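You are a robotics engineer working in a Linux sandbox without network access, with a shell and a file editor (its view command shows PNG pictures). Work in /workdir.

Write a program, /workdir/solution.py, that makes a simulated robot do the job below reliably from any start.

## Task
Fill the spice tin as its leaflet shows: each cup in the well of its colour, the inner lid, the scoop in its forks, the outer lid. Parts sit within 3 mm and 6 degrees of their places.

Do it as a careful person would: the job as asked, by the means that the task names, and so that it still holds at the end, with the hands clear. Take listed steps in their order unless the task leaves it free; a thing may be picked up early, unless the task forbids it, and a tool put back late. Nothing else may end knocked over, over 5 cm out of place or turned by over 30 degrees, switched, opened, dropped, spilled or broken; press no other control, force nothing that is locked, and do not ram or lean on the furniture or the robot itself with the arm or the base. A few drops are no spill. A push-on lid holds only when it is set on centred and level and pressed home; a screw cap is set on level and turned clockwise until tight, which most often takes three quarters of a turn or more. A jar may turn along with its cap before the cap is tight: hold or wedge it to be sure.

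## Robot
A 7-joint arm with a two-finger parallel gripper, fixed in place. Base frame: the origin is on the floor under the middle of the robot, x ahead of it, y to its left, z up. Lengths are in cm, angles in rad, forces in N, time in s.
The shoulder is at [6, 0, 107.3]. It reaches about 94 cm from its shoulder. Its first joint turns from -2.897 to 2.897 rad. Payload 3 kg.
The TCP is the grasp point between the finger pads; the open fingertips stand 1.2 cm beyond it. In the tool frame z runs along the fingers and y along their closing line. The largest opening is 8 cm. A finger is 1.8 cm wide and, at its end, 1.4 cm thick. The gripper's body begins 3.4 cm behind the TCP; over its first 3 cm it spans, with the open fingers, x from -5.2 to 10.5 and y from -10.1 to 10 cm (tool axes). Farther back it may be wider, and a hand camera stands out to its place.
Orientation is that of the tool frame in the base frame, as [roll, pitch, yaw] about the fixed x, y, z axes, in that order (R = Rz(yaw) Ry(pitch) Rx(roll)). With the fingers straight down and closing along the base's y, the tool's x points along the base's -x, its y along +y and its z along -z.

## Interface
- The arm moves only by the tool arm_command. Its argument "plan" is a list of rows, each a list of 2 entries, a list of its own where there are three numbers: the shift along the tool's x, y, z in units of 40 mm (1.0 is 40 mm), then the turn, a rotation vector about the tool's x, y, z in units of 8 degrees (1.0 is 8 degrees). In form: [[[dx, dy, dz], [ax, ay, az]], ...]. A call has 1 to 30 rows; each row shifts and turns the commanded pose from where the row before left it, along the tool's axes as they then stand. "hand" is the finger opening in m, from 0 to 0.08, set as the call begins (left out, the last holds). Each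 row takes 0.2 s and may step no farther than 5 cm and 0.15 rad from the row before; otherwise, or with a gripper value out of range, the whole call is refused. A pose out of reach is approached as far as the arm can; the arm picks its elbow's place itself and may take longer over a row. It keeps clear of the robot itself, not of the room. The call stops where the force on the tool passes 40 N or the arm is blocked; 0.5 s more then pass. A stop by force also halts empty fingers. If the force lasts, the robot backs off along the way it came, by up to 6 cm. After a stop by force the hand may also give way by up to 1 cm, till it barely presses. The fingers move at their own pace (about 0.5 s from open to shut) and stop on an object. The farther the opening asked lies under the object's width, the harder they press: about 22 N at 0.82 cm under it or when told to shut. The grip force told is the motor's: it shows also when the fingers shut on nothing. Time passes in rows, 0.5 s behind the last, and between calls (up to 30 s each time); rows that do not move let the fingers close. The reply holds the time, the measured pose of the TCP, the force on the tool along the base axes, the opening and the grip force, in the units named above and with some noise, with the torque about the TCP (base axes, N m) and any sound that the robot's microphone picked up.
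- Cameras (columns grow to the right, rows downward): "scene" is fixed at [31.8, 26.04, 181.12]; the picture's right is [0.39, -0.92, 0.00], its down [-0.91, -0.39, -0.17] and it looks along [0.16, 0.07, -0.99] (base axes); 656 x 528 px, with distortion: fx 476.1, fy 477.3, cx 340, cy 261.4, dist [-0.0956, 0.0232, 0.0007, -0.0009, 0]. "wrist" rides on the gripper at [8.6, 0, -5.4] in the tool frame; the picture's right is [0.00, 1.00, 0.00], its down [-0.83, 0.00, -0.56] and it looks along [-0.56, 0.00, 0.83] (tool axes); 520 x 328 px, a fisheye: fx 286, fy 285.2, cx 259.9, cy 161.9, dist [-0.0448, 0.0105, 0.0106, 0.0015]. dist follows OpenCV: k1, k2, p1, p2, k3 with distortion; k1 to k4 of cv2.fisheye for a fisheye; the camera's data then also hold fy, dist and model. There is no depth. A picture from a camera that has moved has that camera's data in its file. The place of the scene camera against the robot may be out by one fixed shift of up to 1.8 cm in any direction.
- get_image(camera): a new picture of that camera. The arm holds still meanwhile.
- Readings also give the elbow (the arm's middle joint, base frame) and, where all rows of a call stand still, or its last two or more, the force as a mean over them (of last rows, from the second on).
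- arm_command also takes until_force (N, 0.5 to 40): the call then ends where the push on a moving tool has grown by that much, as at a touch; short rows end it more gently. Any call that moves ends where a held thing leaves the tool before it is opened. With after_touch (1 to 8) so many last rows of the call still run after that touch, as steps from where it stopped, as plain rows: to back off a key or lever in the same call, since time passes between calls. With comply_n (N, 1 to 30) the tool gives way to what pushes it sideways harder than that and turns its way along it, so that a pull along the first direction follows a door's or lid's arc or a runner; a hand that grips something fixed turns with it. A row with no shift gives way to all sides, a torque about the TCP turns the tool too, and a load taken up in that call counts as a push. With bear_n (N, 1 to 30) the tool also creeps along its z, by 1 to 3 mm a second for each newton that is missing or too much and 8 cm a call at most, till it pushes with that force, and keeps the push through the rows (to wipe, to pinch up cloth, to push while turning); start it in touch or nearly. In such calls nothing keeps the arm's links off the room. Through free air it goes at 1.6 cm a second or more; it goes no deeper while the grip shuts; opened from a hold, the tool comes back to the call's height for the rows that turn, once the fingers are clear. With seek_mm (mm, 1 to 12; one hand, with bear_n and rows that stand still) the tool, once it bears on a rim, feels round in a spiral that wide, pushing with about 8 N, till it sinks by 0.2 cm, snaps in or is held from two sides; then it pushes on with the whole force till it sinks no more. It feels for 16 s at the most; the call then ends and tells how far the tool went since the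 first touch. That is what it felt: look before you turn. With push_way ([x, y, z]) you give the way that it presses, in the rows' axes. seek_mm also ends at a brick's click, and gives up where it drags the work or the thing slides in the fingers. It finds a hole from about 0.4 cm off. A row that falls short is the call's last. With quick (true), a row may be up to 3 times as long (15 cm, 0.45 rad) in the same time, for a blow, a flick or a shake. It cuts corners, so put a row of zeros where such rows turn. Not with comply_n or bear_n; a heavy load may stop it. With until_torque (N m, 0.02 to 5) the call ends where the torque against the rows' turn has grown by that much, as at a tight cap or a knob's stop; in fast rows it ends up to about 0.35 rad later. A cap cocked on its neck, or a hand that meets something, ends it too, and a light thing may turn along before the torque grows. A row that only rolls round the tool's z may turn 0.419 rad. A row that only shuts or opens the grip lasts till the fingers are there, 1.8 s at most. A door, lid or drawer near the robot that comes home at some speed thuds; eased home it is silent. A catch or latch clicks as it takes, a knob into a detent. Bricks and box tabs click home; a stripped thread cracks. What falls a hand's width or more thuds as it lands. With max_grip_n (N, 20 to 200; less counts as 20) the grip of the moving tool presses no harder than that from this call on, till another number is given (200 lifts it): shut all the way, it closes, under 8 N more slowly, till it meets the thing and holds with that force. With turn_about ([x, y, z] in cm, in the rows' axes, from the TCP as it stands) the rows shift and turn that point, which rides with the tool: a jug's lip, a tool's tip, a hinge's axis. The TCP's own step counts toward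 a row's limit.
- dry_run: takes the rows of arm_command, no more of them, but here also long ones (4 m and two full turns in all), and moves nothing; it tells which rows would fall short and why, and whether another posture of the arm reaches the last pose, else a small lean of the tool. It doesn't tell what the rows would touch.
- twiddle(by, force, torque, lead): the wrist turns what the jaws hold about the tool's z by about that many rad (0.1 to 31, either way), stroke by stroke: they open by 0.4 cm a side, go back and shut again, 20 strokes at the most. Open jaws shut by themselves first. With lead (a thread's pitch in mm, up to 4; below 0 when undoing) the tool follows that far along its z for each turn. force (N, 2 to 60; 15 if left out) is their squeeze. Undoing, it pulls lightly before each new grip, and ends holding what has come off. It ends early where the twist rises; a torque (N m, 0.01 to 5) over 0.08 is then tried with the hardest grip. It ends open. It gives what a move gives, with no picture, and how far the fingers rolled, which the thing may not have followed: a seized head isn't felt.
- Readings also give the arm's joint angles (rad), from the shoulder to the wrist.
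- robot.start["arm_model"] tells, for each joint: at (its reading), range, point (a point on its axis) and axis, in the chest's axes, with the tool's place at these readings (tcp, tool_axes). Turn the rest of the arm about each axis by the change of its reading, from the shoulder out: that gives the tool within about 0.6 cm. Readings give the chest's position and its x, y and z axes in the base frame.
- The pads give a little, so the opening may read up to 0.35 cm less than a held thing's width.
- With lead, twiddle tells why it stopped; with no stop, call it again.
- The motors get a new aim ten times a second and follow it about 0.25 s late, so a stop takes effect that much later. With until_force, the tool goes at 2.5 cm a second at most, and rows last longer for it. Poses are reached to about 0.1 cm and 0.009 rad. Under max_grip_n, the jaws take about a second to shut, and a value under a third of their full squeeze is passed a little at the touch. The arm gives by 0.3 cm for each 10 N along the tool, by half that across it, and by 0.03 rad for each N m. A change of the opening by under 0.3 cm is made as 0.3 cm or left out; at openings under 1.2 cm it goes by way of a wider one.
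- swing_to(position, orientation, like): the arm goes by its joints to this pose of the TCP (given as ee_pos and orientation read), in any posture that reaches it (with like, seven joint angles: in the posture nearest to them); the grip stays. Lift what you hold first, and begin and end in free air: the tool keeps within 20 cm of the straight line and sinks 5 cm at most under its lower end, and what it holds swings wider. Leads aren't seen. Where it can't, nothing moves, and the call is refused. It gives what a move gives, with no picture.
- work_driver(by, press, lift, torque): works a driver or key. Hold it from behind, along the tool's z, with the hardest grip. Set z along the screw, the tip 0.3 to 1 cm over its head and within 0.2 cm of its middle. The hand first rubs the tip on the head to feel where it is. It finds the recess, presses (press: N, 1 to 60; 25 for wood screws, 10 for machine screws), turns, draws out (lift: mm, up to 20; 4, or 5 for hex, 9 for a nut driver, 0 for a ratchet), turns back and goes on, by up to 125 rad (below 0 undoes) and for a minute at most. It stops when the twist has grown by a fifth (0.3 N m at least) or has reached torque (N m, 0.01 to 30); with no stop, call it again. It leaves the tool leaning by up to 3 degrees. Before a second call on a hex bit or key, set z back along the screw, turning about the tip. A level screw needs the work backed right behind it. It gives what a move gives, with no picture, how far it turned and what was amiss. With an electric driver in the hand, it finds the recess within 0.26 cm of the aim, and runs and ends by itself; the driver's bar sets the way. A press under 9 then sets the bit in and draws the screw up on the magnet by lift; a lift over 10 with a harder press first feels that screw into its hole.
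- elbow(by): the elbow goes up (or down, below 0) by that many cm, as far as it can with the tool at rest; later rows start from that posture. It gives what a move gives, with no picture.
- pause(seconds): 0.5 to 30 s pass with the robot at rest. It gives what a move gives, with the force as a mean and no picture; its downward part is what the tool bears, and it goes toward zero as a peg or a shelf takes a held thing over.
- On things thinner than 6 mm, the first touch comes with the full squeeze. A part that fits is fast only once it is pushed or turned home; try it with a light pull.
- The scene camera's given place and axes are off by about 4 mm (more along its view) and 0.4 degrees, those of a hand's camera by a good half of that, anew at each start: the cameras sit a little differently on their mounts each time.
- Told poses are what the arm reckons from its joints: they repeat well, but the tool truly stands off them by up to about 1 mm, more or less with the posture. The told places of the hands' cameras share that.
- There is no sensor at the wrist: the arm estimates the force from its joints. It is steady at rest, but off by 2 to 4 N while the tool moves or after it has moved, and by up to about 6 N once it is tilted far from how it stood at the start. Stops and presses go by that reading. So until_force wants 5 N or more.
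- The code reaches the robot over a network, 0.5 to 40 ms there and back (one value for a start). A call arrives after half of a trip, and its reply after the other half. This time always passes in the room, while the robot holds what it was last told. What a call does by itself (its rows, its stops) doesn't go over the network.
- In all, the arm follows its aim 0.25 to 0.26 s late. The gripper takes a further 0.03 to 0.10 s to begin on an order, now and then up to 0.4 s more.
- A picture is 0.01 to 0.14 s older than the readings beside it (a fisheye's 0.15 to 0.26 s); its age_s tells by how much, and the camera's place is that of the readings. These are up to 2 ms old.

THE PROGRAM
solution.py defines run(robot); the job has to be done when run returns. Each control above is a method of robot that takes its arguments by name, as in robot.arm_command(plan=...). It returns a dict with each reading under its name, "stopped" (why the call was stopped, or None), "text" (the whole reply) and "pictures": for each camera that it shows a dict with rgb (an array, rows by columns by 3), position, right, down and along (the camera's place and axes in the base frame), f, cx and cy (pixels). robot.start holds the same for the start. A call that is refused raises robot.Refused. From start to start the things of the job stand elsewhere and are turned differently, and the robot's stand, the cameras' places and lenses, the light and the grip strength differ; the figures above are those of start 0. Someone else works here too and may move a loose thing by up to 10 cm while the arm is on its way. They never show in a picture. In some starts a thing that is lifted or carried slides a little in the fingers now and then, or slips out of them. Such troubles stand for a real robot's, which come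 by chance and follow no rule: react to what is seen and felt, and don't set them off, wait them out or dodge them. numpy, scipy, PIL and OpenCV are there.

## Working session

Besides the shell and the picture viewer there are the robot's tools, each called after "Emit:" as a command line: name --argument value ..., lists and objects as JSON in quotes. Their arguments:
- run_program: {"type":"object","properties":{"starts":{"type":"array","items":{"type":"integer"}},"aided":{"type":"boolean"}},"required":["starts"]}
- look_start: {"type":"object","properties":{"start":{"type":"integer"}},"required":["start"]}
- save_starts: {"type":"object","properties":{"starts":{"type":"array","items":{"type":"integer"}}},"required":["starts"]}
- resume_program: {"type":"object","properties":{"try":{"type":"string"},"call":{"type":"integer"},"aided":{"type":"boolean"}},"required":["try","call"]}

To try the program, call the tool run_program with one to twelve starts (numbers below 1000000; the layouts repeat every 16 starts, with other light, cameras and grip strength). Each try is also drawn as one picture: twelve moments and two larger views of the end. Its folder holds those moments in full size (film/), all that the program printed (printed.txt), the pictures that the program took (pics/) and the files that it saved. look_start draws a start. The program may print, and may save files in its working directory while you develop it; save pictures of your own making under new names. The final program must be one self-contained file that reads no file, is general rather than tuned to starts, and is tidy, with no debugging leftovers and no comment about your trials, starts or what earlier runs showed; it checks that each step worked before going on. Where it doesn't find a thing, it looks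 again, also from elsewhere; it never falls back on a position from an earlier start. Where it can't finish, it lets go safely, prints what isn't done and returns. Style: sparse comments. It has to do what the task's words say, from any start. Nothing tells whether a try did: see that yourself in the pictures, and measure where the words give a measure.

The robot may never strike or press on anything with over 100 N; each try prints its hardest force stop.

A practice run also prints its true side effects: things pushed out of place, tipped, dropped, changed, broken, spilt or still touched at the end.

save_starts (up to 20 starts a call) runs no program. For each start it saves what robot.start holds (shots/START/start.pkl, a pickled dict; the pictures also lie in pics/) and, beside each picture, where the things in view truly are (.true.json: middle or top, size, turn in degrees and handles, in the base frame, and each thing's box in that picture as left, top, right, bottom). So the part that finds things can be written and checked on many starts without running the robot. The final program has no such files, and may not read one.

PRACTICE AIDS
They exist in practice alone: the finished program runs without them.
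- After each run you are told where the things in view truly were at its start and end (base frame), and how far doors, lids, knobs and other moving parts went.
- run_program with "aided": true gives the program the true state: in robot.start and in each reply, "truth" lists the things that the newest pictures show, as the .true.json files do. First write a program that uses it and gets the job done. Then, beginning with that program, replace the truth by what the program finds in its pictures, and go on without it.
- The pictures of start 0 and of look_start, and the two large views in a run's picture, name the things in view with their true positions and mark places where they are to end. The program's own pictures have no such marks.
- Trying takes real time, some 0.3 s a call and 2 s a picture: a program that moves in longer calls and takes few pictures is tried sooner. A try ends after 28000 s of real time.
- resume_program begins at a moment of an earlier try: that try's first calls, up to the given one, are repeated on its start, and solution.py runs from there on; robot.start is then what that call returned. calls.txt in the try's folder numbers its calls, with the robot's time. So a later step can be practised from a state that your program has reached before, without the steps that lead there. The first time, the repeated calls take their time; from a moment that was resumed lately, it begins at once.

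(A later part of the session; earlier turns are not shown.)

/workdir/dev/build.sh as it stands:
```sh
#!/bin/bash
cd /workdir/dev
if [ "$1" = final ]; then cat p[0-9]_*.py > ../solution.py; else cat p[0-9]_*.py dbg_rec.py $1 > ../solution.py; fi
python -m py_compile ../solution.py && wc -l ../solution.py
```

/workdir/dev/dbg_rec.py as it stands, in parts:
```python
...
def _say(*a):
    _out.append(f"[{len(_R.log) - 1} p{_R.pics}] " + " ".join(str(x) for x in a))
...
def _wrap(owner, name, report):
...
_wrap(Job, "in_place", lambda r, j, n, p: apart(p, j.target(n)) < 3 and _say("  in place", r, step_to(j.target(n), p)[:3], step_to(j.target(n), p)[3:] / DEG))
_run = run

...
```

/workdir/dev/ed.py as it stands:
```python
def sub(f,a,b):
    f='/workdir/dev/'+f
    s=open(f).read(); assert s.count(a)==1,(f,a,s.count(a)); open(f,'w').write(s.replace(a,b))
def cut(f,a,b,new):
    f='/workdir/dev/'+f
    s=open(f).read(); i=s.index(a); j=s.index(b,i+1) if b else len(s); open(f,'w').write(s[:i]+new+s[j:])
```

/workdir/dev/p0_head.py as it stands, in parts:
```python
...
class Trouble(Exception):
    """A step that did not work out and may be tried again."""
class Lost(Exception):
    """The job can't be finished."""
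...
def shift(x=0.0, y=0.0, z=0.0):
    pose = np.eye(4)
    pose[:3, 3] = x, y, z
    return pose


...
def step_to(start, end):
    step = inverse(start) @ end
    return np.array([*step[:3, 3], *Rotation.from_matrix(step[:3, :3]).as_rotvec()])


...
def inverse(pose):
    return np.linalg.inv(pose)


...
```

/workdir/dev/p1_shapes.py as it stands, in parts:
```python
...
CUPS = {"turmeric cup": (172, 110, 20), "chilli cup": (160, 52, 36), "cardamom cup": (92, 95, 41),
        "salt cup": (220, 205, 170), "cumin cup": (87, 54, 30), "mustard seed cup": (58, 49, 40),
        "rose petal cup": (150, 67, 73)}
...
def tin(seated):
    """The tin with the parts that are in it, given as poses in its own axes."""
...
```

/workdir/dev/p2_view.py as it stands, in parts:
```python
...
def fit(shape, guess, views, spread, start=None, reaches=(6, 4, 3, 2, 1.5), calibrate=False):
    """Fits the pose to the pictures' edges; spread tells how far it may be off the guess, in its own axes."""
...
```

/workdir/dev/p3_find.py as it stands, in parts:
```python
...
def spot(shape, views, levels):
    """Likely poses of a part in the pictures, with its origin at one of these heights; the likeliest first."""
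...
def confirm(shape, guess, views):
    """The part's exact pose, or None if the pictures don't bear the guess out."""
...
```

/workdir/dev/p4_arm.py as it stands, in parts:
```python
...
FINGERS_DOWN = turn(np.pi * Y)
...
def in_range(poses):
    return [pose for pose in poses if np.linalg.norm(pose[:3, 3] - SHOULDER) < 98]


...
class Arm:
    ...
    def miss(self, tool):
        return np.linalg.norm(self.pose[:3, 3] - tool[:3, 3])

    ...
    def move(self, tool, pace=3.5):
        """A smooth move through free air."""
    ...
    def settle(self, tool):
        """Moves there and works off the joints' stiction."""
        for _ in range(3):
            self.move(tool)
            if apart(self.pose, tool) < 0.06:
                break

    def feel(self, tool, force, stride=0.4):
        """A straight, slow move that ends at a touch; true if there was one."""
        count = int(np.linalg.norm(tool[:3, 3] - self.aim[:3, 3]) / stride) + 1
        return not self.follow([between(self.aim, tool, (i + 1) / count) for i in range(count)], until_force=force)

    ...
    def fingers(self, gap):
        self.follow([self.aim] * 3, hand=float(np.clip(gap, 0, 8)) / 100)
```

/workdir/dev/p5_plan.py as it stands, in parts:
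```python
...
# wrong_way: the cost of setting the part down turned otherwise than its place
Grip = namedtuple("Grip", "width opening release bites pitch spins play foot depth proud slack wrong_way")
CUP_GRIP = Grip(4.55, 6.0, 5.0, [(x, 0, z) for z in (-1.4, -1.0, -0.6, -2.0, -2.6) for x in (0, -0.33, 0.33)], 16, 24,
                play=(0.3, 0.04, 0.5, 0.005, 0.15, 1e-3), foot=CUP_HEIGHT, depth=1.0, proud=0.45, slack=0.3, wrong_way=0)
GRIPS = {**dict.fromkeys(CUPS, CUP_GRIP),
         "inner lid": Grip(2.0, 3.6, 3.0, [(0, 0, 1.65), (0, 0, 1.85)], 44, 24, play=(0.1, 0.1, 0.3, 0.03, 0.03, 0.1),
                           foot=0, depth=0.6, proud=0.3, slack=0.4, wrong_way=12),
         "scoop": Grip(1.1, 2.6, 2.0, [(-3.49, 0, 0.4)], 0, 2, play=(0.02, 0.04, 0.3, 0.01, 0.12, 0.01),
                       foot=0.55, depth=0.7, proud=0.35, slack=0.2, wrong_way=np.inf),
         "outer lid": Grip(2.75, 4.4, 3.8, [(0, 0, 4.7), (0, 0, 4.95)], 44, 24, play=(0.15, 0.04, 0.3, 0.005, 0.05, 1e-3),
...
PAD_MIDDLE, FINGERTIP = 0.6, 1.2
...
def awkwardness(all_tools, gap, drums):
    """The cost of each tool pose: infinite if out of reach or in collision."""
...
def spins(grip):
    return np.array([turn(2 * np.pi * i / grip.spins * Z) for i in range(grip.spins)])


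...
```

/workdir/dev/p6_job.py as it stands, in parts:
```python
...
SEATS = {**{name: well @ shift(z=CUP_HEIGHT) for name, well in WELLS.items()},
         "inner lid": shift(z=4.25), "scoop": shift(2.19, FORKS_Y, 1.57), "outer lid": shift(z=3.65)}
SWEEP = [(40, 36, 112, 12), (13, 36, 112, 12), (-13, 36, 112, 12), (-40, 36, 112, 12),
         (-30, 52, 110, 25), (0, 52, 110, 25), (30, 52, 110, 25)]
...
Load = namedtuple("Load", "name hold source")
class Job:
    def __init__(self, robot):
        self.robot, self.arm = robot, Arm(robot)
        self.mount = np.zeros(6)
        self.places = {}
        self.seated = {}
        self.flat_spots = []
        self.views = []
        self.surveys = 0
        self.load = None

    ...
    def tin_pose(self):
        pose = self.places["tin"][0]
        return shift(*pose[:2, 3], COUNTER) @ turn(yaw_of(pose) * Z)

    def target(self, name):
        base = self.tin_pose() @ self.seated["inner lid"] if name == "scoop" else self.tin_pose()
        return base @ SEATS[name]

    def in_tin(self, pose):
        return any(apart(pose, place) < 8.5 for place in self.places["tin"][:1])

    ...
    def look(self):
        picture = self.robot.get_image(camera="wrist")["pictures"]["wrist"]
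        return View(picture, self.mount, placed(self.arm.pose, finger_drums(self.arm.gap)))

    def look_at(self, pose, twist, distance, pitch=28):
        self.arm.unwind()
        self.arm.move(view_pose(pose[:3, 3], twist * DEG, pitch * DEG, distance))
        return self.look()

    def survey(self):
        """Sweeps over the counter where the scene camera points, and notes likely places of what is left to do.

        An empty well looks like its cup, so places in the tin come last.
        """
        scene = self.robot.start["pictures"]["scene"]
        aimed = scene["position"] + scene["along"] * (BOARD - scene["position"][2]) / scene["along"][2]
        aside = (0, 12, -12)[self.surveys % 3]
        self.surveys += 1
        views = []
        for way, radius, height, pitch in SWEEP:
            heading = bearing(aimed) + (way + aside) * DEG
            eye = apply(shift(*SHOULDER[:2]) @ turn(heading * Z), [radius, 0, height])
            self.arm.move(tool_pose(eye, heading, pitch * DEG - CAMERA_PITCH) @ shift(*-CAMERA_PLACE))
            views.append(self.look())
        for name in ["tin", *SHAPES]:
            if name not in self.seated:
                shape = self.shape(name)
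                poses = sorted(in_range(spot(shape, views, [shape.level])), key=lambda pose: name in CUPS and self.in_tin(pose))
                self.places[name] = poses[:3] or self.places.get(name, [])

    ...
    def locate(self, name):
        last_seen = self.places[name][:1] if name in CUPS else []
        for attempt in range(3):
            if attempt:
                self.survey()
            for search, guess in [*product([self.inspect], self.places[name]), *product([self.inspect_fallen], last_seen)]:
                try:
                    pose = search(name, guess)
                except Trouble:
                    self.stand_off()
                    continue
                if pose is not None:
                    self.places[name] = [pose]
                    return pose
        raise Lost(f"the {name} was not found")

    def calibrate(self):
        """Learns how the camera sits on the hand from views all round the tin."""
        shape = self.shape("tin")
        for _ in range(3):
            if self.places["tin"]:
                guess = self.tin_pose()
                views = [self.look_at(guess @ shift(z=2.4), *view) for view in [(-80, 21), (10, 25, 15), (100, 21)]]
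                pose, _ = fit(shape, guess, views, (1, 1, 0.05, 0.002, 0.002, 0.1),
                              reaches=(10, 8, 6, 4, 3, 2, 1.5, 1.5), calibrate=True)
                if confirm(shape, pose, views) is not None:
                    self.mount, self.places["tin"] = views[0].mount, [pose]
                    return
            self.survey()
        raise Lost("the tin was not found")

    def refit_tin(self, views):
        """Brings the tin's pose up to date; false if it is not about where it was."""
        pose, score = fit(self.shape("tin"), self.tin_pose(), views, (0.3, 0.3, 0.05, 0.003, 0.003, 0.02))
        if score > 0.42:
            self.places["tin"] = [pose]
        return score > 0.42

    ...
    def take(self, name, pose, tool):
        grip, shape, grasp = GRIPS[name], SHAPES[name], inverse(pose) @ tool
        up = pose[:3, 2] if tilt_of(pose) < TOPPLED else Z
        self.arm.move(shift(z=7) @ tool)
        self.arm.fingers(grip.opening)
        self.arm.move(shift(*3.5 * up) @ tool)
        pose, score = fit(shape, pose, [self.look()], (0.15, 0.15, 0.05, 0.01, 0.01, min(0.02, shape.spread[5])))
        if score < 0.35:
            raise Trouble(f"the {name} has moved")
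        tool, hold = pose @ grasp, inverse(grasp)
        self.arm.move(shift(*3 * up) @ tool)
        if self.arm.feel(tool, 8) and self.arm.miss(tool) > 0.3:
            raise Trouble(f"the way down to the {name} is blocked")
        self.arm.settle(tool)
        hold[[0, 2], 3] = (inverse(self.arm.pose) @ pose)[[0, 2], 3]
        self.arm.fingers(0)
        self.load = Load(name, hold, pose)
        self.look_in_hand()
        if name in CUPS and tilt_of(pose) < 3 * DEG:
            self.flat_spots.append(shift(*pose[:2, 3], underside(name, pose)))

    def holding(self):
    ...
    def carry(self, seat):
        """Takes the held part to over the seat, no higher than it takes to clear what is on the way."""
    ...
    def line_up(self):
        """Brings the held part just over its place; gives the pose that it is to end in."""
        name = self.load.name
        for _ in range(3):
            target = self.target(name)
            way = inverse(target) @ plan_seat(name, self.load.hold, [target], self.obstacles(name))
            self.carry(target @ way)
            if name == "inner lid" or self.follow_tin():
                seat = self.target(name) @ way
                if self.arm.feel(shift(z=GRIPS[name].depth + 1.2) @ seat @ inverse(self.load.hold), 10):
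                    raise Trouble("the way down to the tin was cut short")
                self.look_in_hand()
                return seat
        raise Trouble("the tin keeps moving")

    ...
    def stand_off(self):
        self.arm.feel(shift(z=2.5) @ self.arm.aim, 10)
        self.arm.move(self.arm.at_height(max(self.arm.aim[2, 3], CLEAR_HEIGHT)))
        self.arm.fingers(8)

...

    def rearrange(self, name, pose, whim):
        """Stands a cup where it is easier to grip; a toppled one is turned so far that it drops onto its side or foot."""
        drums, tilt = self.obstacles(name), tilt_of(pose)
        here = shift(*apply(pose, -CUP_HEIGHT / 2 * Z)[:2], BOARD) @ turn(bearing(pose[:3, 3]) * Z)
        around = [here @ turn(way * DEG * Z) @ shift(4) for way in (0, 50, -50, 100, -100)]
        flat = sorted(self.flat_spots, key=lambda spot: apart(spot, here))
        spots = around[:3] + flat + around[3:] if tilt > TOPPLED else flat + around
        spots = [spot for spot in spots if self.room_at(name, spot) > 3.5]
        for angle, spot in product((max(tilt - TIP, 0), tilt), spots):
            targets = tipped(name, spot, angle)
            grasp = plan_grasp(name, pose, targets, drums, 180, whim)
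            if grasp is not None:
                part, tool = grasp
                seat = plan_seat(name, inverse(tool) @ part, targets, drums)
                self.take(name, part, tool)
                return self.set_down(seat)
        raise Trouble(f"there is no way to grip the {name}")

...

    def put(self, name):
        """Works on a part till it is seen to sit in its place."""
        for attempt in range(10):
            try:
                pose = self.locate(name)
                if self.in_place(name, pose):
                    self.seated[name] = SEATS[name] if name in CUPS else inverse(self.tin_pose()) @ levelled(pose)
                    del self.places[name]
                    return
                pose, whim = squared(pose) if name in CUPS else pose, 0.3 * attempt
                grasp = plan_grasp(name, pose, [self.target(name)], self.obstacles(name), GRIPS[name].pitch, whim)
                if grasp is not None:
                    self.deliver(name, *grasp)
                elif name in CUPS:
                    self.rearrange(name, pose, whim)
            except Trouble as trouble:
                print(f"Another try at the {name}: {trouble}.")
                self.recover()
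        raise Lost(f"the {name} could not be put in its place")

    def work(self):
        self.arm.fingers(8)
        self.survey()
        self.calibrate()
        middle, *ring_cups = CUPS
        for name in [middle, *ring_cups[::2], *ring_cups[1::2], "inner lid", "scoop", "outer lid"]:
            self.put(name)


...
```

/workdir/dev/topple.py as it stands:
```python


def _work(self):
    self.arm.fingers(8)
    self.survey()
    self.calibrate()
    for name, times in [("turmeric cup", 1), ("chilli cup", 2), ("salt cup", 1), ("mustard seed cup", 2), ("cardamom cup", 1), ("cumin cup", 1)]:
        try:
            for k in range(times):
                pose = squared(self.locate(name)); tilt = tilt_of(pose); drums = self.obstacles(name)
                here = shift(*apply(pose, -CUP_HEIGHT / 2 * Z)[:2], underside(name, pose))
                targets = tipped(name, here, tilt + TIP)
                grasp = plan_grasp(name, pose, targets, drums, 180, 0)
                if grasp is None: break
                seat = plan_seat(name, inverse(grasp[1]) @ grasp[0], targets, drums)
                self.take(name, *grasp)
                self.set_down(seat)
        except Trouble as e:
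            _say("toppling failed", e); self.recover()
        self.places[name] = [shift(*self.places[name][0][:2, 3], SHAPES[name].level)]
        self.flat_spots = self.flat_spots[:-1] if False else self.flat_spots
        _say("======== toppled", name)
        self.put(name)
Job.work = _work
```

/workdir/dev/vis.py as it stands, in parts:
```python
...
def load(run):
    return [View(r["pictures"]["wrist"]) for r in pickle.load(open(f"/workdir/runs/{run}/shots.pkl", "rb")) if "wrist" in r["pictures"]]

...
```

```bash
cd /workdir/dev; cat > /tmp/e2.py <<'EOF'
import sys; sys.path.insert(0,'/workdir/dev')
from ed import *
# calibration with the sweep's views
sub('p6_job.py', '''        views = []
        for way, radius, height, pitch in SWEEP:''', '''        self.views = []
        for way, radius, height, pitch in SWEEP:''')
sub('p6_job.py', '''            views.append(self.look())
''', '''            self.views.append(self.look())
''')
sub('p6_job.py', '''                poses = sorted(in_range(spot(shape, views, [shape.level])), key=lambda pose: name in CUPS and self.in_tin(pose))
''', '''                poses = in_range(spot(shape, self.views, [shape.level]))
                poses.sort(key=lambda pose: name in CUPS and self.in_tin(pose))
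''')
cut('p6_job.py', '    def calibrate(self):', '    def refit_tin', '''    def calibrate(self):
        """Learns how the camera sits on the hand, from a sweep and from views all round the tin."""
        shape = self.shape("tin")
        for _ in range(3):
            self.survey()
            if self.places["tin"]:
                guess = self.tin_pose()
                views = [self.look_at(guess @ shift(z=2.4), *view) for view in [(-80, 21), (10, 25, 15), (100, 21)]]
                pose, _ = fit(shape, guess, views + self.views, (1, 1, 0.05, 0.002, 0.002, 0.1),
                              reaches=(10, 8, 6, 4, 3, 2, 1.5, 1.5), calibrate=True)
                if confirm(shape, pose, views) is not None:
                    self.mount, self.places["tin"] = views[0].mount, [pose]
                    return
        raise Lost("the tin was not found")

''')
sub('p6_job.py', '''        self.survey()
        self.calibrate()
''', '''        self.calibrate()
''')
sub('topple.py', '''    self.survey()
    self.calibrate()
''', '''    self.calibrate()
''')
# look at the forks from behind
sub('p6_job.py', '''            self.carry(target @ way)
''', '''            ahead = (target @ way @ inverse(self.load.hold))[:3, 0]
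            self.carry(shift(*-GRIPS[name].back * ahead) @ target @ way)
''')
sub('p5_plan.py', '''Grip = namedtuple("Grip", "width opening release bites pitch spins play foot depth proud slack wrong_way")
''', '''# back: how far the hand has to stand back for the camera to see the place past the part
Grip = namedtuple("Grip", "width opening release bites pitch spins play foot depth proud slack wrong_way back", defaults=[0])
''')
sub('p5_plan.py', "slack=0.2, wrong_way=np.inf),", "slack=0.2, wrong_way=np.inf, back=5.5),")
# something else in the fingers
sub('p6_job.py', '''        self.arm.fingers(0)
        self.load = Load(name, hold, pose)
''', '''        self.arm.fingers(0)
        if self.arm.gap > grip.width + 0.5:
            self.arm.fingers(grip.opening)
            raise Trouble(f"the fingers did not close on the {name}")
        self.load = Load(name, hold, pose)
''')
sub('p6_job.py', '''    def rearrange(self''', '''    def slide_scoop(self, pose):
        """Draws the scoop along its forks by the bowl, where the fingers can't catch a prong."""
        tools = pose @ spins(GRIPS["scoop"]) @ shift(z=0.3) @ FINGERS_DOWN @ shift(z=-PAD_MIDDLE)
        tool = tools[awkwardness(tools, 3.4, []).argmin()]
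        self.arm.move(shift(z=4) @ tool)
        self.arm.fingers(3.4)
        if self.arm.feel(tool, 8) and self.arm.miss(tool) > 0.3:
            raise Trouble("the way down to the scoop is blocked")
        self.arm.settle(tool)
        self.arm.fingers(0)
        self.arm.settle(shift(*(self.target("scoop") - pose)[:2, 3]) @ self.arm.pose)
        self.arm.fingers(3.4)
        self.stand_off()

    def rearrange(self''')
sub('p6_job.py', '''                pose, whim = squared''', '''                if name == "scoop" and self.in_forks(pose):
                    self.slide_scoop(pose)
                    continue
                pose, whim = squared''')
sub('p6_job.py', '''    def put(self, name):''', '''    def in_forks(self, pose):
        error = np.abs(step_to(self.target("scoop"), pose))
        return (error < [1.5, 0.25, 0.27, 0.2, 0.1, 0.1]).all()

    def put(self, name):''')
sub('dbg_rec.py', '''_run = run''', '''_wrap(Job, "slide_scoop", lambda r, j, p: _say("  slid"))
_run = run''')
EOF
python /tmp/e2.py
cat > scooponly.py <<'EOF'


def _work(self):
    self.arm.fingers(8)
    self.calibrate()
    for name in CUPS:
        self.seated[name] = SEATS[name]
    self.put("inner lid")
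    true_seat = SEATS["scoop"].copy()
    import random
    for off in (0.0, random.choice([0.35, -0.35])):
        pass
    self.put("scoop")
    for off in (0.35, -0.3):
        SEATS["scoop"] = true_seat @ shift(off)
        del self.seated["scoop"]; self.places["scoop"] = [self.target("scoop")]
        _say("======== off", off)
        self.put("scoop")
    SEATS["scoop"] = true_seat
    del self.seated["scoop"]; self.places["scoop"] = [self.target("scoop")]
    self.put("scoop")
    self.put("outer lid")
Job.work = _work
EOF
sed -i 's/    for name in CUPS:\n        self.seated//' scooponly.py
python - <<'EOF'
s=open('/workdir/dev/scooponly.py').read()
s=s.replace('''    for name in CUPS:
        self.seated[name] = SEATS[name]
''','').replace('''    import random
    for off in (0.0, random.choice([0.35, -0.35])):
        pass
''','')
open('/workdir/dev/scooponly.py','w').write(s)
EOF
cat scooponly.py; ./build.sh scooponly.py
```

```text
def _work(self):
    self.arm.fingers(8)
    self.calibrate()
    self.put("inner lid")
    true_seat = SEATS["scoop"].copy()
    self.put("scoop")
    for off in (0.35, -0.3):
        SEATS["scoop"] = true_seat @ shift(off)
        del self.seated["scoop"]; self.places["scoop"] = [self.target("scoop")]
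        _say("======== off", off)
        self.put("scoop")
    SEATS["scoop"] = true_seat
    del self.seated["scoop"]; self.places["scoop"] = [self.target("scoop")]
    self.put("scoop")
    self.put("outer lid")
Job.work = _work
1254 ../solution.py
```

Emit:
run_program --starts '[36,38,35,40]' --aided true

```text
start 36: the program ran to its end; ended at 361 s after 170 calls; force stops 0; side effects: none; picture: runs/023_start36/film.png
truly, at the start (base frame, cm): round spice tin middle [54.2, 42.3, 76.4], turned -44.0 degrees; turmeric cup middle [56.2, 20.7, 76.6], turned -21.0 degrees; chilli cup middle [29.5, 48.7, 76.6], turned -148.0 degrees; cardamom cup middle [65.4, 0.6, 76.4], turned -39.0 degrees; salt cup middle [18.4, 60.4, 76.6], turned -151.0 degrees; cumin cup middle [63.5, 11.4, 76.6], turned 143.0 degrees; mustard seed cup middle [38.2, 47.3, 76.3], turned -133.0 degrees; rose petal cup middle [53.6, 12.4, 76.3], turned -132.0 degrees; inner lid middle [37.6, 67.0, 76.0], turned -43.0 degrees; wooden spice scoop middle [30.0, 58.4, 75.9], turned -43.0 degrees; outer lid middle [79.2, 24.3, 77.7], turned 64.0 degrees; spice board middle [70.1, 21.6, 74.4], turned -47.0 degrees
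truly, at the end (base frame, cm): round spice tin middle [54.2, 42.3, 76.4], turned -44.0 degrees; turmeric cup middle [56.2, 20.7, 76.6], turned -21.0 degrees; chilli cup middle [29.5, 48.7, 76.6], turned -148.0 degrees; cardamom cup middle [65.4, 0.6, 76.4], turned -39.0 degrees; salt cup middle [18.4, 60.4, 76.6], turned -151.0 degrees; cumin cup middle [63.5, 11.4, 76.6], turned 143.0 degrees; mustard seed cup middle [38.2, 47.3, 76.3], turned -133.0 degrees; rose petal cup middle [53.6, 12.4, 76.3], turned -132.0 degrees; inner lid middle [54.3, 42.4, 79.4], turned -44.0 degrees; wooden spice scoop middle [51.0, 39.0, 79.8], turned -46.0 degrees; outer lid middle [54.3, 42.4, 80.5], turned 93.0 degrees; spice board middle [70.1, 21.6, 74.4], turned -47.0 degrees; spice tin leaflet middle [73.0, 68.4, 87.3], turned -47.0 degrees; spice board middle [32.5, 61.5, 74.7], turned -43.0 degrees
cpu 56.0 pics 47 calls 171

start 38: the program ran to its end; ended at 392 s after 192 calls; force stops 0; side effects: none; picture: runs/023_start38/film.png
truly, at the start (base frame, cm): round spice tin middle [49.6, 39.2, 76.4], turned 63.0 degrees; turmeric cup middle [60.2, 23.9, 76.6], turned -48.0 degrees; chilli cup middle [29.2, 56.4, 76.6], turned -43.0 degrees; cardamom cup middle [71.9, 14.5, 76.6], turned 71.0 degrees; salt cup middle [26.3, 63.1, 76.6], turned 156.0 degrees; cumin cup middle [65.3, 18.1, 76.6], turned -48.0 degrees; mustard seed cup middle [14.8, 60.2, 75.8], turned 176.0 degrees; rose petal cup middle [70.8, 22.9, 76.6], turned -48.0 degrees; inner lid middle [42.8, 71.1, 76.0], turned -43.0 degrees; wooden spice scoop middle [35.2, 62.5, 75.9], turned -43.0 degrees; outer lid middle [88.6, 32.4, 77.6], turned 133.0 degrees; spice board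 middle [74.7, 26.4, 74.4], turned -48.0 degrees
truly, at the end (base frame, cm): turmeric cup middle [60.2, 23.9, 76.6], turned -48.0 degrees; chilli cup middle [29.2, 56.4, 76.6], turned -43.0 degrees; cardamom cup middle [71.9, 14.5, 76.6], turned 71.0 degrees; salt cup middle [26.3, 63.1, 76.6], turned 156.0 degrees; cumin cup middle [65.3, 18.1, 76.6], turned -48.0 degrees; mustard seed cup middle [14.8, 60.2, 75.8], turned 176.0 degrees; rose petal cup middle [70.8, 22.9, 76.6], turned -48.0 degrees; inner lid middle [49.7, 39.2, 79.4], turned 65.0 degrees; wooden spice scoop middle [53.9, 37.1, 79.9], turned 66.0 degrees; outer lid middle [49.6, 39.1, 80.5], turned -14.0 degrees; spice board middle [74.7, 26.4, 74.4], turned -48.0 degrees; spice board middle [37.7, 65.6, 74.7], turned -43.0 degrees
Another try at the scoop: a move was stopped (stopped in row 9: the held thing left the tool; the commanded pose is now the measured one).
cpu 52.4 pics 51 calls 193

start 35: the program ran to its end; ended at 401 s after 193 calls; force stops 1, the hardest at 40 N; side effects: none; picture: runs/023_start35/film.png
truly, at the start (base frame, cm): round spice tin middle [43.6, 48.7, 76.4], turned -134.0 degrees; turmeric cup middle [54.3, 31.4, 76.6], turned -127.0 degrees; chilli cup middle [15.0, 55.8, 76.6], turned -66.0 degrees; cardamom cup middle [55.9, 39.9, 76.3], turned 12.0 degrees; salt cup middle [19.3, 48.1, 76.6], turned -147.0 degrees; cumin cup middle [56.9, 12.0, 76.6], turned -83.0 degrees; mustard seed cup middle [27.3, 54.6, 76.6], turned -168.0 degrees; rose petal cup middle [47.8, 27.6, 76.6], turned 172.0 degrees; inner lid middle [30.3, 80.3, 76.0], turned 137.0 degrees; wooden spice scoop middle [22.0, 63.2, 75.9], turned -43.0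 degrees; outer lid middle [72.9, 34.2, 77.7], turned -127.0 degrees
truly, at the end (base frame, cm): round spice tin middle [43.5, 48.7, 76.4], turned -133.0 degrees; turmeric cup middle [54.3, 31.4, 76.6], turned -127.0 degrees; chilli cup middle [15.0, 55.8, 76.6], turned -66.0 degrees; cardamom cup middle [55.9, 39.9, 76.3], turned 12.0 degrees; salt cup middle [19.3, 48.1, 76.6], turned -147.0 degrees; cumin cup middle [56.9, 12.0, 76.6], turned -83.0 degrees; mustard seed cup middle [27.3, 54.6, 76.6], turned -168.0 degrees; rose petal cup middle [47.8, 27.6, 76.6], turned 172.0 degrees; inner lid middle [43.5, 48.8, 79.4], turned -133.0 degrees; wooden spice scoop middle [40.0, 51.9, 79.8], turned -132.0 degrees; outer lid middle [43.5, 48.8, 80.5], turned -111.0 degrees; spice board middle [64.0, 28.6, 74.4], turned -45.0 degrees; spice board middle [24.6, 66.3, 74.7], turned -43.0 degrees; spice tin leaflet middle [66.5, 73.8, 87.3], turned -43.0 degrees
cpu 68.3 pics 56 calls 194

start 40: the program ran to its end; ended at 452 s after 228 calls; force stops 0; side effects: none; picture: runs/023_start40/film.png
truly, at the start (base frame, cm): round spice tin middle [47.5, 29.8, 76.4], turned 103.0 degrees; turmeric cup middle [53.7, 9.5, 76.6], turned 78.0 degrees; chilli cup middle [18.1, 53.9, 76.6], turned -40.0 degrees; cardamom cup middle [68.4, -5.1, 76.6], turned -139.0 degrees; salt cup middle [11.6, 48.7, 76.4], turned -72.0 degrees; cumin cup middle [62.2, 5.7, 76.6], turned -45.0 degrees; mustard seed cup middle [27.0, 38.5, 76.6], turned -134.0 degrees; rose petal cup middle [67.4, 10.8, 76.6], turned -45.0 degrees; inner lid middle [37.1, 61.3, 76.0], turned -59.0 degrees; wooden spice scoop middle [28.9, 50.2, 75.9], turned -47.0 degrees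; outer lid middle [80.4, 18.5, 77.7], turned -50.0 degrees; spice board middle [31.7, 53.1, 74.7], turned -47.0 degrees; tiffin lid middle [12.9, 62.1, 75.4], turned 135.0 degrees
truly, at the end (base frame, cm): round spice tin middle [47.6, 29.8, 76.4], turned 103.0 degrees; turmeric cup middle [53.7, 9.5, 76.6], turned 78.0 degrees; chilli cup middle [18.1, 53.9, 76.6], turned -40.0 degrees; cardamom cup middle [68.4, -5.1, 76.6], turned -139.0 degrees; salt cup middle [11.6, 48.7, 76.4], turned -72.0 degrees; cumin cup middle [62.2, 5.7, 76.6], turned -45.0 degrees; mustard seed cup middle [27.0, 38.5, 76.6], turned -134.0 degrees; rose petal cup middle [67.4, 10.8, 76.6], turned -45.0 degrees; inner lid middle [47.6, 29.8, 79.4], turned 104.0 degrees; wooden spice scoop middle [52.2, 30.8, 79.8], turned 105.0 degrees; outer lid middle [47.7, 29.8, 80.5], turned -36.0 degrees; spice board middle [71.1, 14.5, 74.4], turned -45.0 degrees; spice board middle [31.7, 53.1, 74.7], turned -47.0 degrees; spice tin leaflet middle [71.6, 60.8, 87.3], turned -50.0 degrees
cpu 57.2 pics 61 calls 229
```

```bash
cd /workdir; for s in 36 38 35 40; do echo "#### $s"; grep -v "hand tool\|survey" runs/023_start$s/debug.txt | cut -c1-170; done
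```

```text
#### 36
[21 p10] mount [ 0.1  -0.11 -0.06] [-0.16 -0.   -0.01] true [54.2, 42.3, 76.4] err [-0.04  0.01 -0.  ] tilt 0.2/0 dyaw 0.4 score 0.71
[25 p12] inspect inner lid true [37.6, 67.0, 76.0] err [-0.06  0.01  0.01] tilt 0.1/0 dyaw 0.3 score 0.63
[25 p12]   grasp inner lid [ 0.   -0.    2.45] lean 0 twist -18 stretch 66.0
[38 p16]   tin true [54.2, 42.3, 76.4] err [-0.08  0.07 -0.02] tilt 0.0/0 dyaw 0.5 score 0.72
[44 p17]   lower height -0.07 twist 5 stretch 55.5 off [-0.01  0.01] F [-0.2, 0.2, 0.9]
[52 p19] inspect inner lid true [54.1, 42.3, 79.4] err [ 0.02  0.01 -0.02] tilt 0.3/0 dyaw 0.5 score 0.57
[52 p19]   in place True [ 0.05 -0.04 -0.07] [ 0.22 -0.16 -0.05]
[56 p21] inspect scoop true [30.0, 58.4, 75.9] err [-0.06 -0.03  0.06] tilt 1.4/0 dyaw 0.2 score 0.74
[56 p21]   grasp scoop [-3.49  0.    1.  ] lean 1 twist 68 stretch 55.1
[68 p24]   tin true [54.2, 42.3, 76.4] err [-0.1   0.03 -0.01] tilt 0.0/0 dyaw 0.4 score 0.62
[72 p25]   lower height 0.17 twist 94 stretch 50.8 off [0.06 0.06] F [0.2, -0.6, 0.3]
[80 p27] inspect scoop true [50.9, 39.0, 79.8] err [-0.01 -0.01  0.02] tilt 1.5/0 dyaw 0.5 score 0.70
[80 p27]   tin true [54.2, 42.3, 76.4] err [-0.06  0.07  0.03] tilt 0.0/0 dyaw 0.1 score 0.53
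[80 p27]   in place True [-0.02  0.07  0.08] [ 1.54 -0.05  0.4 ]
[80 p27] ======== off 0.35
[84 p29] inspect scoop true [50.9, 39.0, 79.8] err [-0.03 -0.02  0.07] tilt 0.8/0 dyaw 0.4 score 0.70
[84 p29]   tin true [54.2, 42.3, 76.4] err [-0.07  0.06  0.05] tilt 0.1/0 dyaw 0.1 score 0.53
[84 p29]   in place False [-0.38  0.06  0.13] [ 0.75 -0.16  0.3 ]
[96 p29]   slid
[100 p31] inspect scoop true [51.2, 38.7, 79.8] err [-0.05 -0.01  0.02] tilt 1.9/0 dyaw 0.1 score 0.73
[100 p31]   tin true [54.2, 42.3, 76.4] err [-0.05  0.08  0.03] tilt 0.0/0 dyaw 0.1 score 0.53
[100 p31]   in place True [0.03 0.01 0.09] [ 1.83 -0.35  0.01]
[100 p31] ======== off -0.3
[104 p33] inspect scoop true [51.2, 38.7, 79.8] err [-0.04  0.01  0.04] tilt 1.9/0 dyaw 0.3 score 0.72
[104 p33]   tin true [54.2, 42.3, 76.4] err [-0.05  0.09  0.06] tilt 0.0/0 dyaw -0.0 score 0.51
[104 p33]   in place False [0.69 0.04 0.08] [1.92 0.16 0.41]
[116 p33]   slid
[120 p35] inspect scoop true [50.6, 39.1, 79.8] err [0.01 0.05 0.01] tilt 1.6/0 dyaw 0.6 score 0.71
[120 p35]   tin true [54.2, 42.3, 76.4] err [-0.08  0.06  0.04] tilt 0.1/0 dyaw -0.1 score 0.51
[120 p35]   in place True [-0.   -0.01  0.06] [ 1.61  0.13 -0.22]
[124 p37] inspect scoop true [50.6, 39.1, 79.8] err [0.02 0.04 0.04] tilt 1.3/0 dyaw 0.4 score 0.71
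[124 p37]   tin true [54.2, 42.3, 76.4] err [-0.07  0.08  0.04] tilt 0.0/0 dyaw 0.1 score 0.53
[124 p37]   in place False [-0.31 -0.04  0.1 ] [ 1.29 -0.16 -0.6 ]
[134 p37]   slid
[138 p39] inspect scoop true [50.9, 38.9, 79.8] err [0.   0.08 0.03] tilt 1.6/0 dyaw 0.5 score 0.71
[138 p39]   tin true [54.2, 42.3, 76.4] err [-0.01  0.1   0.05] tilt 0.1/0 dyaw -0.3 score 0.47
[138 p39]   in place True [ 0.01 -0.04  0.08] [ 1.63  0.02 -1.21]
[142 p41] inspect outer lid true [79.2, 24.3, 77.7] err [-0.03  0.03  0.04] tilt 0.2/0 score 0.74
[142 p41]   grasp outer lid [-0.04  0.    5.3 ] lean 4 twist -3 stretch 67.2
[154 p44]   tin true [54.2, 42.3, 76.4] err [0.01 0.12 0.01] tilt 0.0/0 dyaw -0.8 score 0.71
[158 p45]   lower height 0.05 twist 4 stretch 54.1 off [-0.03  0.02] F [0.5, 0.3, -2.7]
[167 p47] inspect outer lid true [54.3, 42.4, 80.5] err [-0.05  0.02  0.05] tilt 0.1/0 score 0.72
[167 p47]   in place True [ 0.03  0.03 -0.  ] [ 0.09 -0.02 44.78]
#### 38
[21 p10] mount [ 0.14  0.29 -0.36] [ 0.01  0.02 -0.04] true [49.6, 39.2, 76.4] err [-0.12  0.17 -0.  ] tilt 0.2/0 dyaw 0.2 score 0.70
[25 p12] inspect inner lid true [42.8, 71.1, 76.0] err [-0.09  0.1  -0.02] tilt 0.1/0 dyaw 0.4 score 0.64
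[25 p12]   grasp inner lid [-0.03 -0.03  2.45] lean 4 twist -60 stretch 71.3
[38 p16]   tin true [49.6, 39.2, 76.4] err [-0.09  0.15  0.01] tilt 0.0/0 dyaw -0.0 score 0.76
[46 p17]   lower height -0.03 twist 66 stretch 49.9 off [0.06 0.05] F [-0.1, -1.4, -1.3]
[54 p19] inspect inner lid true [49.7, 39.3, 79.4] err [-0.15  0.07  0.05] tilt 0.2/0 dyaw 0.7 score 0.56
[54 p19]   in place True [ 0.04 -0.03 -0.  ] [ 0.14 -0.12  0.74]
[58 p21] inspect scoop true [35.2, 62.5, 75.9] err [-0.09  0.06  0.11] tilt 1.0/0 dyaw 0.0 score 0.77
[58 p21]   grasp scoop [-3.49  0.    1.  ] lean 1 twist -109 stretch 61.2
[69 p23] SOUND ['stopped in row 9: the held thing left the tool; the commanded pose is now the measured one']
[76 p25] inspect scoop true [43.7, 57.3, 75.3] err [-0.13  0.16  0.05] tilt 0.6/0 dyaw -0.2 score 0.84
[76 p25]   grasp scoop [-3.49  0.    1.  ] lean 1 twist -63 stretch 59.9
[88 p28]   tin true [49.6, 39.2, 76.4] err [-0.02  0.2  -0.04] tilt 0.1/0 dyaw -0.7 score 0.62
[92 p29]   lower height 0.07 twist 26 stretch 50.9 off [-0.04  0.02] F [-0.4, 0.1, 1.1]
[100 p31] inspect scoop true [53.8, 37.2, 79.8] err [-0.04  0.14  0.08] tilt 1.5/0 dyaw 0.4 score 0.72
[100 p31]   tin true [49.6, 39.2, 76.4] err [-0.04  0.2  -0.  ] tilt 0.1/0 dyaw -0.6 score 0.57
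[100 p31]   in place True [0.05 0.06 0.12] [ 0.4  -1.4   0.35]
[100 p31] ======== off 0.35
[104 p33] inspect scoop true [53.8, 37.2, 79.8] err [-0.03  0.15  0.07] tilt 1.0/0 dyaw 0.3 score 0.75
[104 p33]   tin true [49.6, 39.2, 76.4] err [-0.04  0.21 -0.02] tilt 0.1/0 dyaw -0.5 score 0.56
[104 p33]   in place False [-0.31  0.05  0.1 ] [ 0.07 -1.03  0.07]
[116 p33]   slid
[120 p35] inspect scoop true [54.0, 37.4, 79.8] err [-0.03  0.14  0.03] tilt 1.8/0 dyaw -0.2 score 0.78
[120 p35]   tin true [49.6, 39.2, 76.4] err [-0.05  0.11 -0.03] tilt 0.0/0 dyaw 0.3 score 0.56
[120 p35]   in place True [-0.02  0.02  0.06] [-1.14 -1.42  0.81]
[120 p35] ======== off -0.3
[124 p37] inspect scoop true [54.0, 37.4, 79.8] err [-0.03  0.15 -0.  ] tilt 1.7/0 dyaw -0.2 score 0.77
[124 p37]   tin true [49.6, 39.2, 76.4] err [-0.05  0.11 -0.05] tilt 0.1/0 dyaw 0.3 score 0.55
[124 p37]   in place False [0.63 0.   0.03] [-1.01 -1.35  0.69]
[134 p37]   slid
[138 p39] inspect scoop true [53.7, 36.8, 79.8] err [-0.02  0.19  0.04] tilt 1.2/0 dyaw -0.2 score 0.76
[138 p39]   tin true [49.6, 39.2, 76.4] err [-0.03  0.1  -0.03] tilt 0.0/0 dyaw 0.4 score 0.56
[138 p39]   in place True [-0.    0.08  0.06] [-0.53 -1.02  1.64]
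[142 p41] inspect scoop true [53.7, 36.8, 79.8] err [-0.02  0.19  0.04] tilt 1.3/0 dyaw -0.2 score 0.80
[142 p41]   tin true [49.6, 39.2, 76.4] err [-0.03  0.11 -0.04] tilt 0.0/0 dyaw 0.4 score 0.55
[142 p41]   in place False [-0.31  0.07  0.05] [-0.9  -0.93  1.62]
[154 p41]   slid
[158 p43] inspect scoop true [53.8, 37.1, 79.9] err [-0.01  0.13 -0.02] tilt 1.1/0 dyaw 0.2 score 0.74
[158 p43]   tin true [49.6, 39.2, 76.4] err [-0.03  0.1  -0.03] tilt 0.1/0 dyaw 0.8 score 0.56
[158 p43]   in place True [-0.07  0.09  0.09] [-0.49 -0.95  1.63]
[162 p45] inspect outer lid true [88.6, 32.4, 77.6] err [-0.04  0.17 -0.  ] tilt 4.8/5 score 0.59
[162 p45]   grasp outer lid [ 0.39 -0.    5.41] lean 35 twist 174 stretch 71.2
[176 p48]   tin true [49.6, 39.2, 76.4] err [-0.11  0.13 -0.01] tilt 0.0/0 dyaw 1.0 score 0.66
[180 p49]   lower height -0.10 twist 7 stretch 65.2 off [0. 0.] F [-0.8, -1.4, -2.2]
[189 p51] inspect outer lid true [49.6, 39.1, 80.5] err [-0.11  0.14  0.08] tilt 0.2/0 score 0.71
[189 p51]   in place True [-0.09 -0.04  0.03] [ -0.05   0.16 -64.  ]
#### 35
[21 p10] mount [-0.02  0.25  0.26] [-0.16  0.21 -0.05] true [43.6, 48.7, 76.4] err [-0.12 -0.08  0.  ] tilt 0.0/0 dyaw 0.5 score 0.66
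[40 p19] inspect inner lid true [30.3, 80.3, 76.0] err [-0.07 -0.06 -0.09] tilt 5.2/5 dyaw 0.4 score 0.55
[40 p19]   grasp inner lid [-0.05  0.2   2.41] lean 15 twist -11 stretch 71.1
[53 p23]   tin true [43.6, 48.7, 76.4] err [-0.14 -0.06 -0.  ] tilt 0.0/0 dyaw 0.7 score 0.60
[59 p24]   lower height -0.00 twist 99 stretch 54.5 off [-0.01  0.01] F [-0.1, 0.8, 2.6]
[67 p26] inspect inner lid true [43.5, 48.6, 79.4] err [-0.09  0.    0.05] tilt 0.3/0 dyaw 0.1 score 0.57
[67 p26]   in place True [ 0.07 -0.02  0.  ] [-0.   -0.3   0.49]
[71 p28] inspect scoop true [22.0, 63.2, 75.9] err [-0.   -0.06  0.04] tilt 1.5/0 dyaw 0.1 score 0.70
[71 p28]   grasp scoop [-3.49 -0.    1.  ] lean 2 twist 60 stretch 57.4
[83 p31]   tin true [43.6, 48.7, 76.4] err [-0.11 -0.03 -0.03] tilt 0.2/0 dyaw 0.8 score 0.62
[90 p32]   lower height 0.64 twist -9 stretch 55.1 off [-0.04  0.02] F [-0.1, 2.4, -0.1]
[93 p33]   tin true [43.6, 48.7, 76.4] err [-0.09  0.02 -0.03] tilt 0.2/0 dyaw 0.7 score 0.62
[98 p34]   lower height 0.10 twist -9 stretch 55.4 off [-0.02 -0.03] F [0.2, 2.0, 0.5]
[106 p36] inspect scoop true [40.1, 51.9, 79.8] err [-0.08  0.    0.08] tilt 0.7/0 dyaw 0.1 score 0.70
[106 p36]   tin true [43.6, 48.7, 76.4] err [-0.13 -0.   -0.02] tilt 0.1/0 dyaw 0.4 score 0.49
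[106 p36]   in place True [-0.03  0.05  0.06] [ 0.67 -0.21  1.21]
[106 p36] ======== off 0.35
[110 p38] inspect scoop true [40.1, 51.9, 79.8] err [-0.08  0.01  0.08] tilt 1.0/0 dyaw 0.1 score 0.69
[110 p38]   tin true [43.6, 48.7, 76.4] err [-0.11  0.01 -0.02] tilt 0.1/0 dyaw 0.3 score 0.48
[110 p38]   in place False [-0.37  0.05  0.06] [ 0.98 -0.23  1.29]
[120 p38]   slid
[124 p40] inspect scoop true [39.8, 51.7, 79.8] err [-0.04 -0.02  0.05] tilt 0.5/0 dyaw 0.6 score 0.71
[124 p40]   tin true [43.6, 48.7, 76.4] err [-0.16  0.   -0.02] tilt 0.1/0 dyaw 0.6 score 0.47
[124 p40]   in place True [-0.08  0.06  0.03] [0.51 0.03 1.49]
[124 p40] ======== off -0.3
[128 p42] inspect scoop true [39.8, 51.7, 79.8] err [-0.05 -0.    0.06] tilt 0.8/0 dyaw 0.6 score 0.71
[128 p42]   tin true [43.6, 48.7, 76.4] err [-0.18  0.03 -0.02] tilt 0.1/0 dyaw 0.6 score 0.47
[128 p42]   in place False [0.57 0.07 0.05] [ 0.82 -0.18  1.52]
[138 p42]   slid
[142 p44] inspect scoop true [40.2, 52.2, 79.8] err [-0.09 -0.06  0.04] tilt 0.7/0 dyaw 0.3 score 0.72
[142 p44]   tin true [43.5, 48.7, 76.4] err [-0.04  0.06 -0.02] tilt 0.1/0 dyaw 0.8 score 0.47
[142 p44]   in place True [ 0.03 -0.    0.02] [ 0.7  -0.14  1.06]
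[146 p46] inspect scoop true [40.2, 52.2, 79.8] err [-0.11 -0.06  0.03] tilt 0.8/0 dyaw 0.3 score 0.72
[146 p46]   tin true [43.5, 48.7, 76.4] err [-0.05  0.06 -0.03] tilt 0.1/0 dyaw 0.9 score 0.47
[146 p46]   in place False [-0.27 -0.    0.01] [ 0.77 -0.14  0.89]
[157 p46]   slid
[161 p48] inspect scoop true [40.0, 51.9, 79.8] err [-0.07  0.02  0.03] tilt 0.5/0 dyaw 0.6 score 0.71
[161 p48]   tin true [43.5, 48.7, 76.4] err [-0.06  0.06 -0.02] tilt 0.1/0 dyaw 1.0 score 0.47
[161 p48]   in place True [-0.01  0.03  0.01] [ 0.46 -0.13  1.1 ]
[165 p50] inspect outer lid true [72.9, 34.2, 77.7] err [-0.07 -0.07  0.01] tilt 0.3/0 score 0.74
[165 p50]   grasp outer lid [0.  0.  5.3] lean 0 twist 3 stretch 66.6
[177 p53]   tin true [43.5, 48.7, 76.4] err [-0.09  0.02 -0.01] tilt 0.0/0 dyaw 0.6 score 0.58
[181 p54]   lower height -0.03 twist -6 stretch 52.8 off [0.06 0.  ] F [0.1, 1.8, -2.3]
[182 p54] SOUND ['stopped in row 11: the force on the tool passed its limit at 40 N (the readings are from after the stop); the commanded pose is now the measured one']
[190 p56] inspect outer lid true [43.5, 48.8, 80.5] err [-0.04 -0.09  0.05] tilt 0.2/0 score 0.72
[190 p56]   in place True [-0.03  0.04 -0.  ] [ -0.22  -0.16 133.42]
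#### 40
[21 p10] mount [0.05 0.08 0.11] [ 0.04  0.03 -0.26] true [47.5, 29.8, 76.4] err [ 0.04 -0.01 -0.02] tilt 0.1/0 dyaw 0.2 score 0.68
[25 p12] inspect inner lid true [37.1, 61.3, 76.0] err [ 0.01  0.05 -0.01] tilt 0.1/0 dyaw 0.3 score 0.61
[25 p12]   grasp inner lid [-0.   -0.    2.45] lean 0 twist 88 stretch 60.7
[38 p16]   tin true [47.5, 29.8, 76.4] err [ 0.07  0.03 -0.  ] tilt 0.0/0 dyaw 0.3 score 0.68
[46 p17]   lower height -0.03 twist -78 stretch 42.8 off [0. 0.] F [0.0, 0.4, 2.0]
[54 p19] inspect inner lid true [47.6, 29.8, 79.4] err [-0.09 -0.01  0.04] tilt 0.1/0 dyaw 0.3 score 0.53
[54 p19]   in place False [-0.03  0.07 -0.01] [-0.13 -0.01  5.08]
[54 p19]   grasp inner lid [0.   0.   2.45] lean 0 twist -2 stretch 42.7
[67 p23]   tin true [47.5, 29.8, 76.4] err [ 0.03  0.01 -0.01] tilt 0.0/0 dyaw 0.1 score 0.66
[73 p24]   lower height -0.01 twist 1 stretch 42.7 off [0.06 0.05] F [0.9, 0.3, 0.7]
[81 p26] inspect inner lid true [47.6, 29.8, 79.4] err [-0.09  0.02  0.02] tilt 0.2/0 dyaw 0.4 score 0.53
[81 p26]   in place False [ 0.02  0.01 -0.03] [-0.15 -0.14  9.27]
[81 p26]   grasp inner lid [-0.   -0.    2.45] lean 0 twist -13 stretch 42.7
[94 p30]   tin true [47.5, 29.8, 76.4] err [ 0.03  0.01 -0.02] tilt 0.0/0 dyaw 0.3 score 0.69
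[100 p31]   lower height -0.04 twist -22 stretch 42.6 off [0.04 0.02] F [0.2, 1.3, -0.4]
[108 p33] inspect inner lid true [47.5, 29.8, 79.4] err [-0.02 -0.    0.06] tilt 0.2/0 dyaw 0.5 score 0.56
[108 p33]   in place True [-0.01  0.05  0.01] [-0.14  0.17  0.29]
[112 p35] inspect scoop true [28.9, 50.2, 75.9] err [ 0.03 -0.05  0.1 ] tilt 0.8/0 dyaw -0.7 score 0.73
[112 p35]   grasp scoop [-3.49  0.    1.  ] lean 1 twist 66 stretch 47.8
[125 p38]   tin true [47.5, 29.8, 76.4] err [ 0.1   0.02 -0.07] tilt 0.1/0 dyaw 0.1 score 0.56
[131 p39]   lower height 0.05 twist -109 stretch 46.6 off [-0.03  0.02] F [0.8, 1.1, 1.0]
[139 p41] inspect scoop true [52.1, 30.9, 79.8] err [-0.02 -0.01  0.08] tilt 2.5/0 dyaw -1.2 score 0.68
[139 p41]   tin true [47.5, 29.8, 76.4] err [ 0.09  0.05 -0.04] tilt 0.0/0 dyaw 0.2 score 0.47
[139 p41]   in place True [-0.01  0.01  0.06] [-2.53 -0.18 -0.65]
[139 p41] ======== off 0.35
[143 p43] inspect scoop true [52.1, 30.9, 79.8] err [-0.02  0.01  0.06] tilt 2.6/0 dyaw -0.9 score 0.68
[143 p43]   tin true [47.5, 29.8, 76.4] err [ 0.08  0.06 -0.05] tilt 0.0/0 dyaw 0.2 score 0.48
[143 p43]   in place False [-0.35  0.01  0.05] [-2.54 -0.34 -0.37]
[153 p43]   slid
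[157 p45] inspect scoop true [52.0, 31.2, 79.8] err [-0.01  0.02  0.08] tilt 2.5/0 dyaw -0.7 score 0.67
[157 p45]   tin true [47.5, 29.8, 76.4] err [ 0.09  0.04 -0.04] tilt 0.0/0 dyaw 0.2 score 0.49
[157 p45]   in place True [-0.01  0.04  0.06] [-2.5  -0.15 -0.23]
[157 p45] ======== off -0.3
[161 p47] inspect scoop true [52.0, 31.2, 79.8] err [-0.    0.02  0.05] tilt 2.4/0 dyaw -0.6 score 0.71
[161 p47]   tin true [47.5, 29.8, 76.4] err [ 0.09  0.02 -0.05] tilt 0.0/0 dyaw 0.1 score 0.48
[161 p47]   in place False [0.66 0.04 0.03] [-2.41 -0.26  0.06]
[172 p47]   slid
[176 p49] inspect scoop true [52.2, 30.6, 79.8] err [-0.02  0.    0.06] tilt 3.0/0 dyaw -1.0 score 0.68
[176 p49]   tin true [47.5, 29.8, 76.4] err [ 0.07  0.05 -0.05] tilt 0.0/0 dyaw 0.2 score 0.48
[176 p49]   in place True [-0.01 -0.04  0.02] [-3.02  0.27 -0.48]
[180 p51] inspect scoop true [52.2, 30.6, 79.8] err [-0.06 -0.01  0.08] tilt 2.7/0 dyaw -1.1 score 0.66
[180 p51]   tin true [47.5, 29.8, 76.4] err [ 0.04  0.04 -0.05] tilt 0.0/0 dyaw 0.1 score 0.48
[180 p51]   in place False [-0.3  -0.02  0.04] [-2.72  0.22 -0.52]
[192 p51]   slid
[196 p53] inspect scoop true [52.1, 30.8, 79.8] err [0.   0.06 0.02] tilt 2.6/0 dyaw -0.9 score 0.68
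[196 p53]   tin true [47.5, 29.8, 76.4] err [ 0.11  0.06 -0.07] tilt 0.0/0 dyaw 0.4 score 0.47
[196 p53]   in place True [-0.06  0.06 -0.01] [-2.62 -0.02  0.47]
[200 p55] inspect outer lid true [80.4, 18.5, 77.7] err [-0.04 -0.01  0.  ] tilt 0.3/0 score 0.71
[200 p55]   grasp outer lid [ 0.  -0.   5.3] lean 0 twist 1 stretch 68.1
[212 p58]   tin true [47.5, 29.8, 76.4] err [ 0.17  0.07 -0.02] tilt 0.1/0 dyaw 0.6 score 0.59
[216 p59]   lower height -0.05 twist -7 stretch 42.7 off [-0.07 -0.04] F [-0.1, 0.6, -1.0]
[225 p61] inspect outer lid true [47.7, 29.8, 80.5] err [-0.1  -0.02  0.13] tilt 0.5/0 score 0.68
[225 p61]   in place True [-0.09  0.1   0.08] [  -0.17    0.51 -103.62]
```

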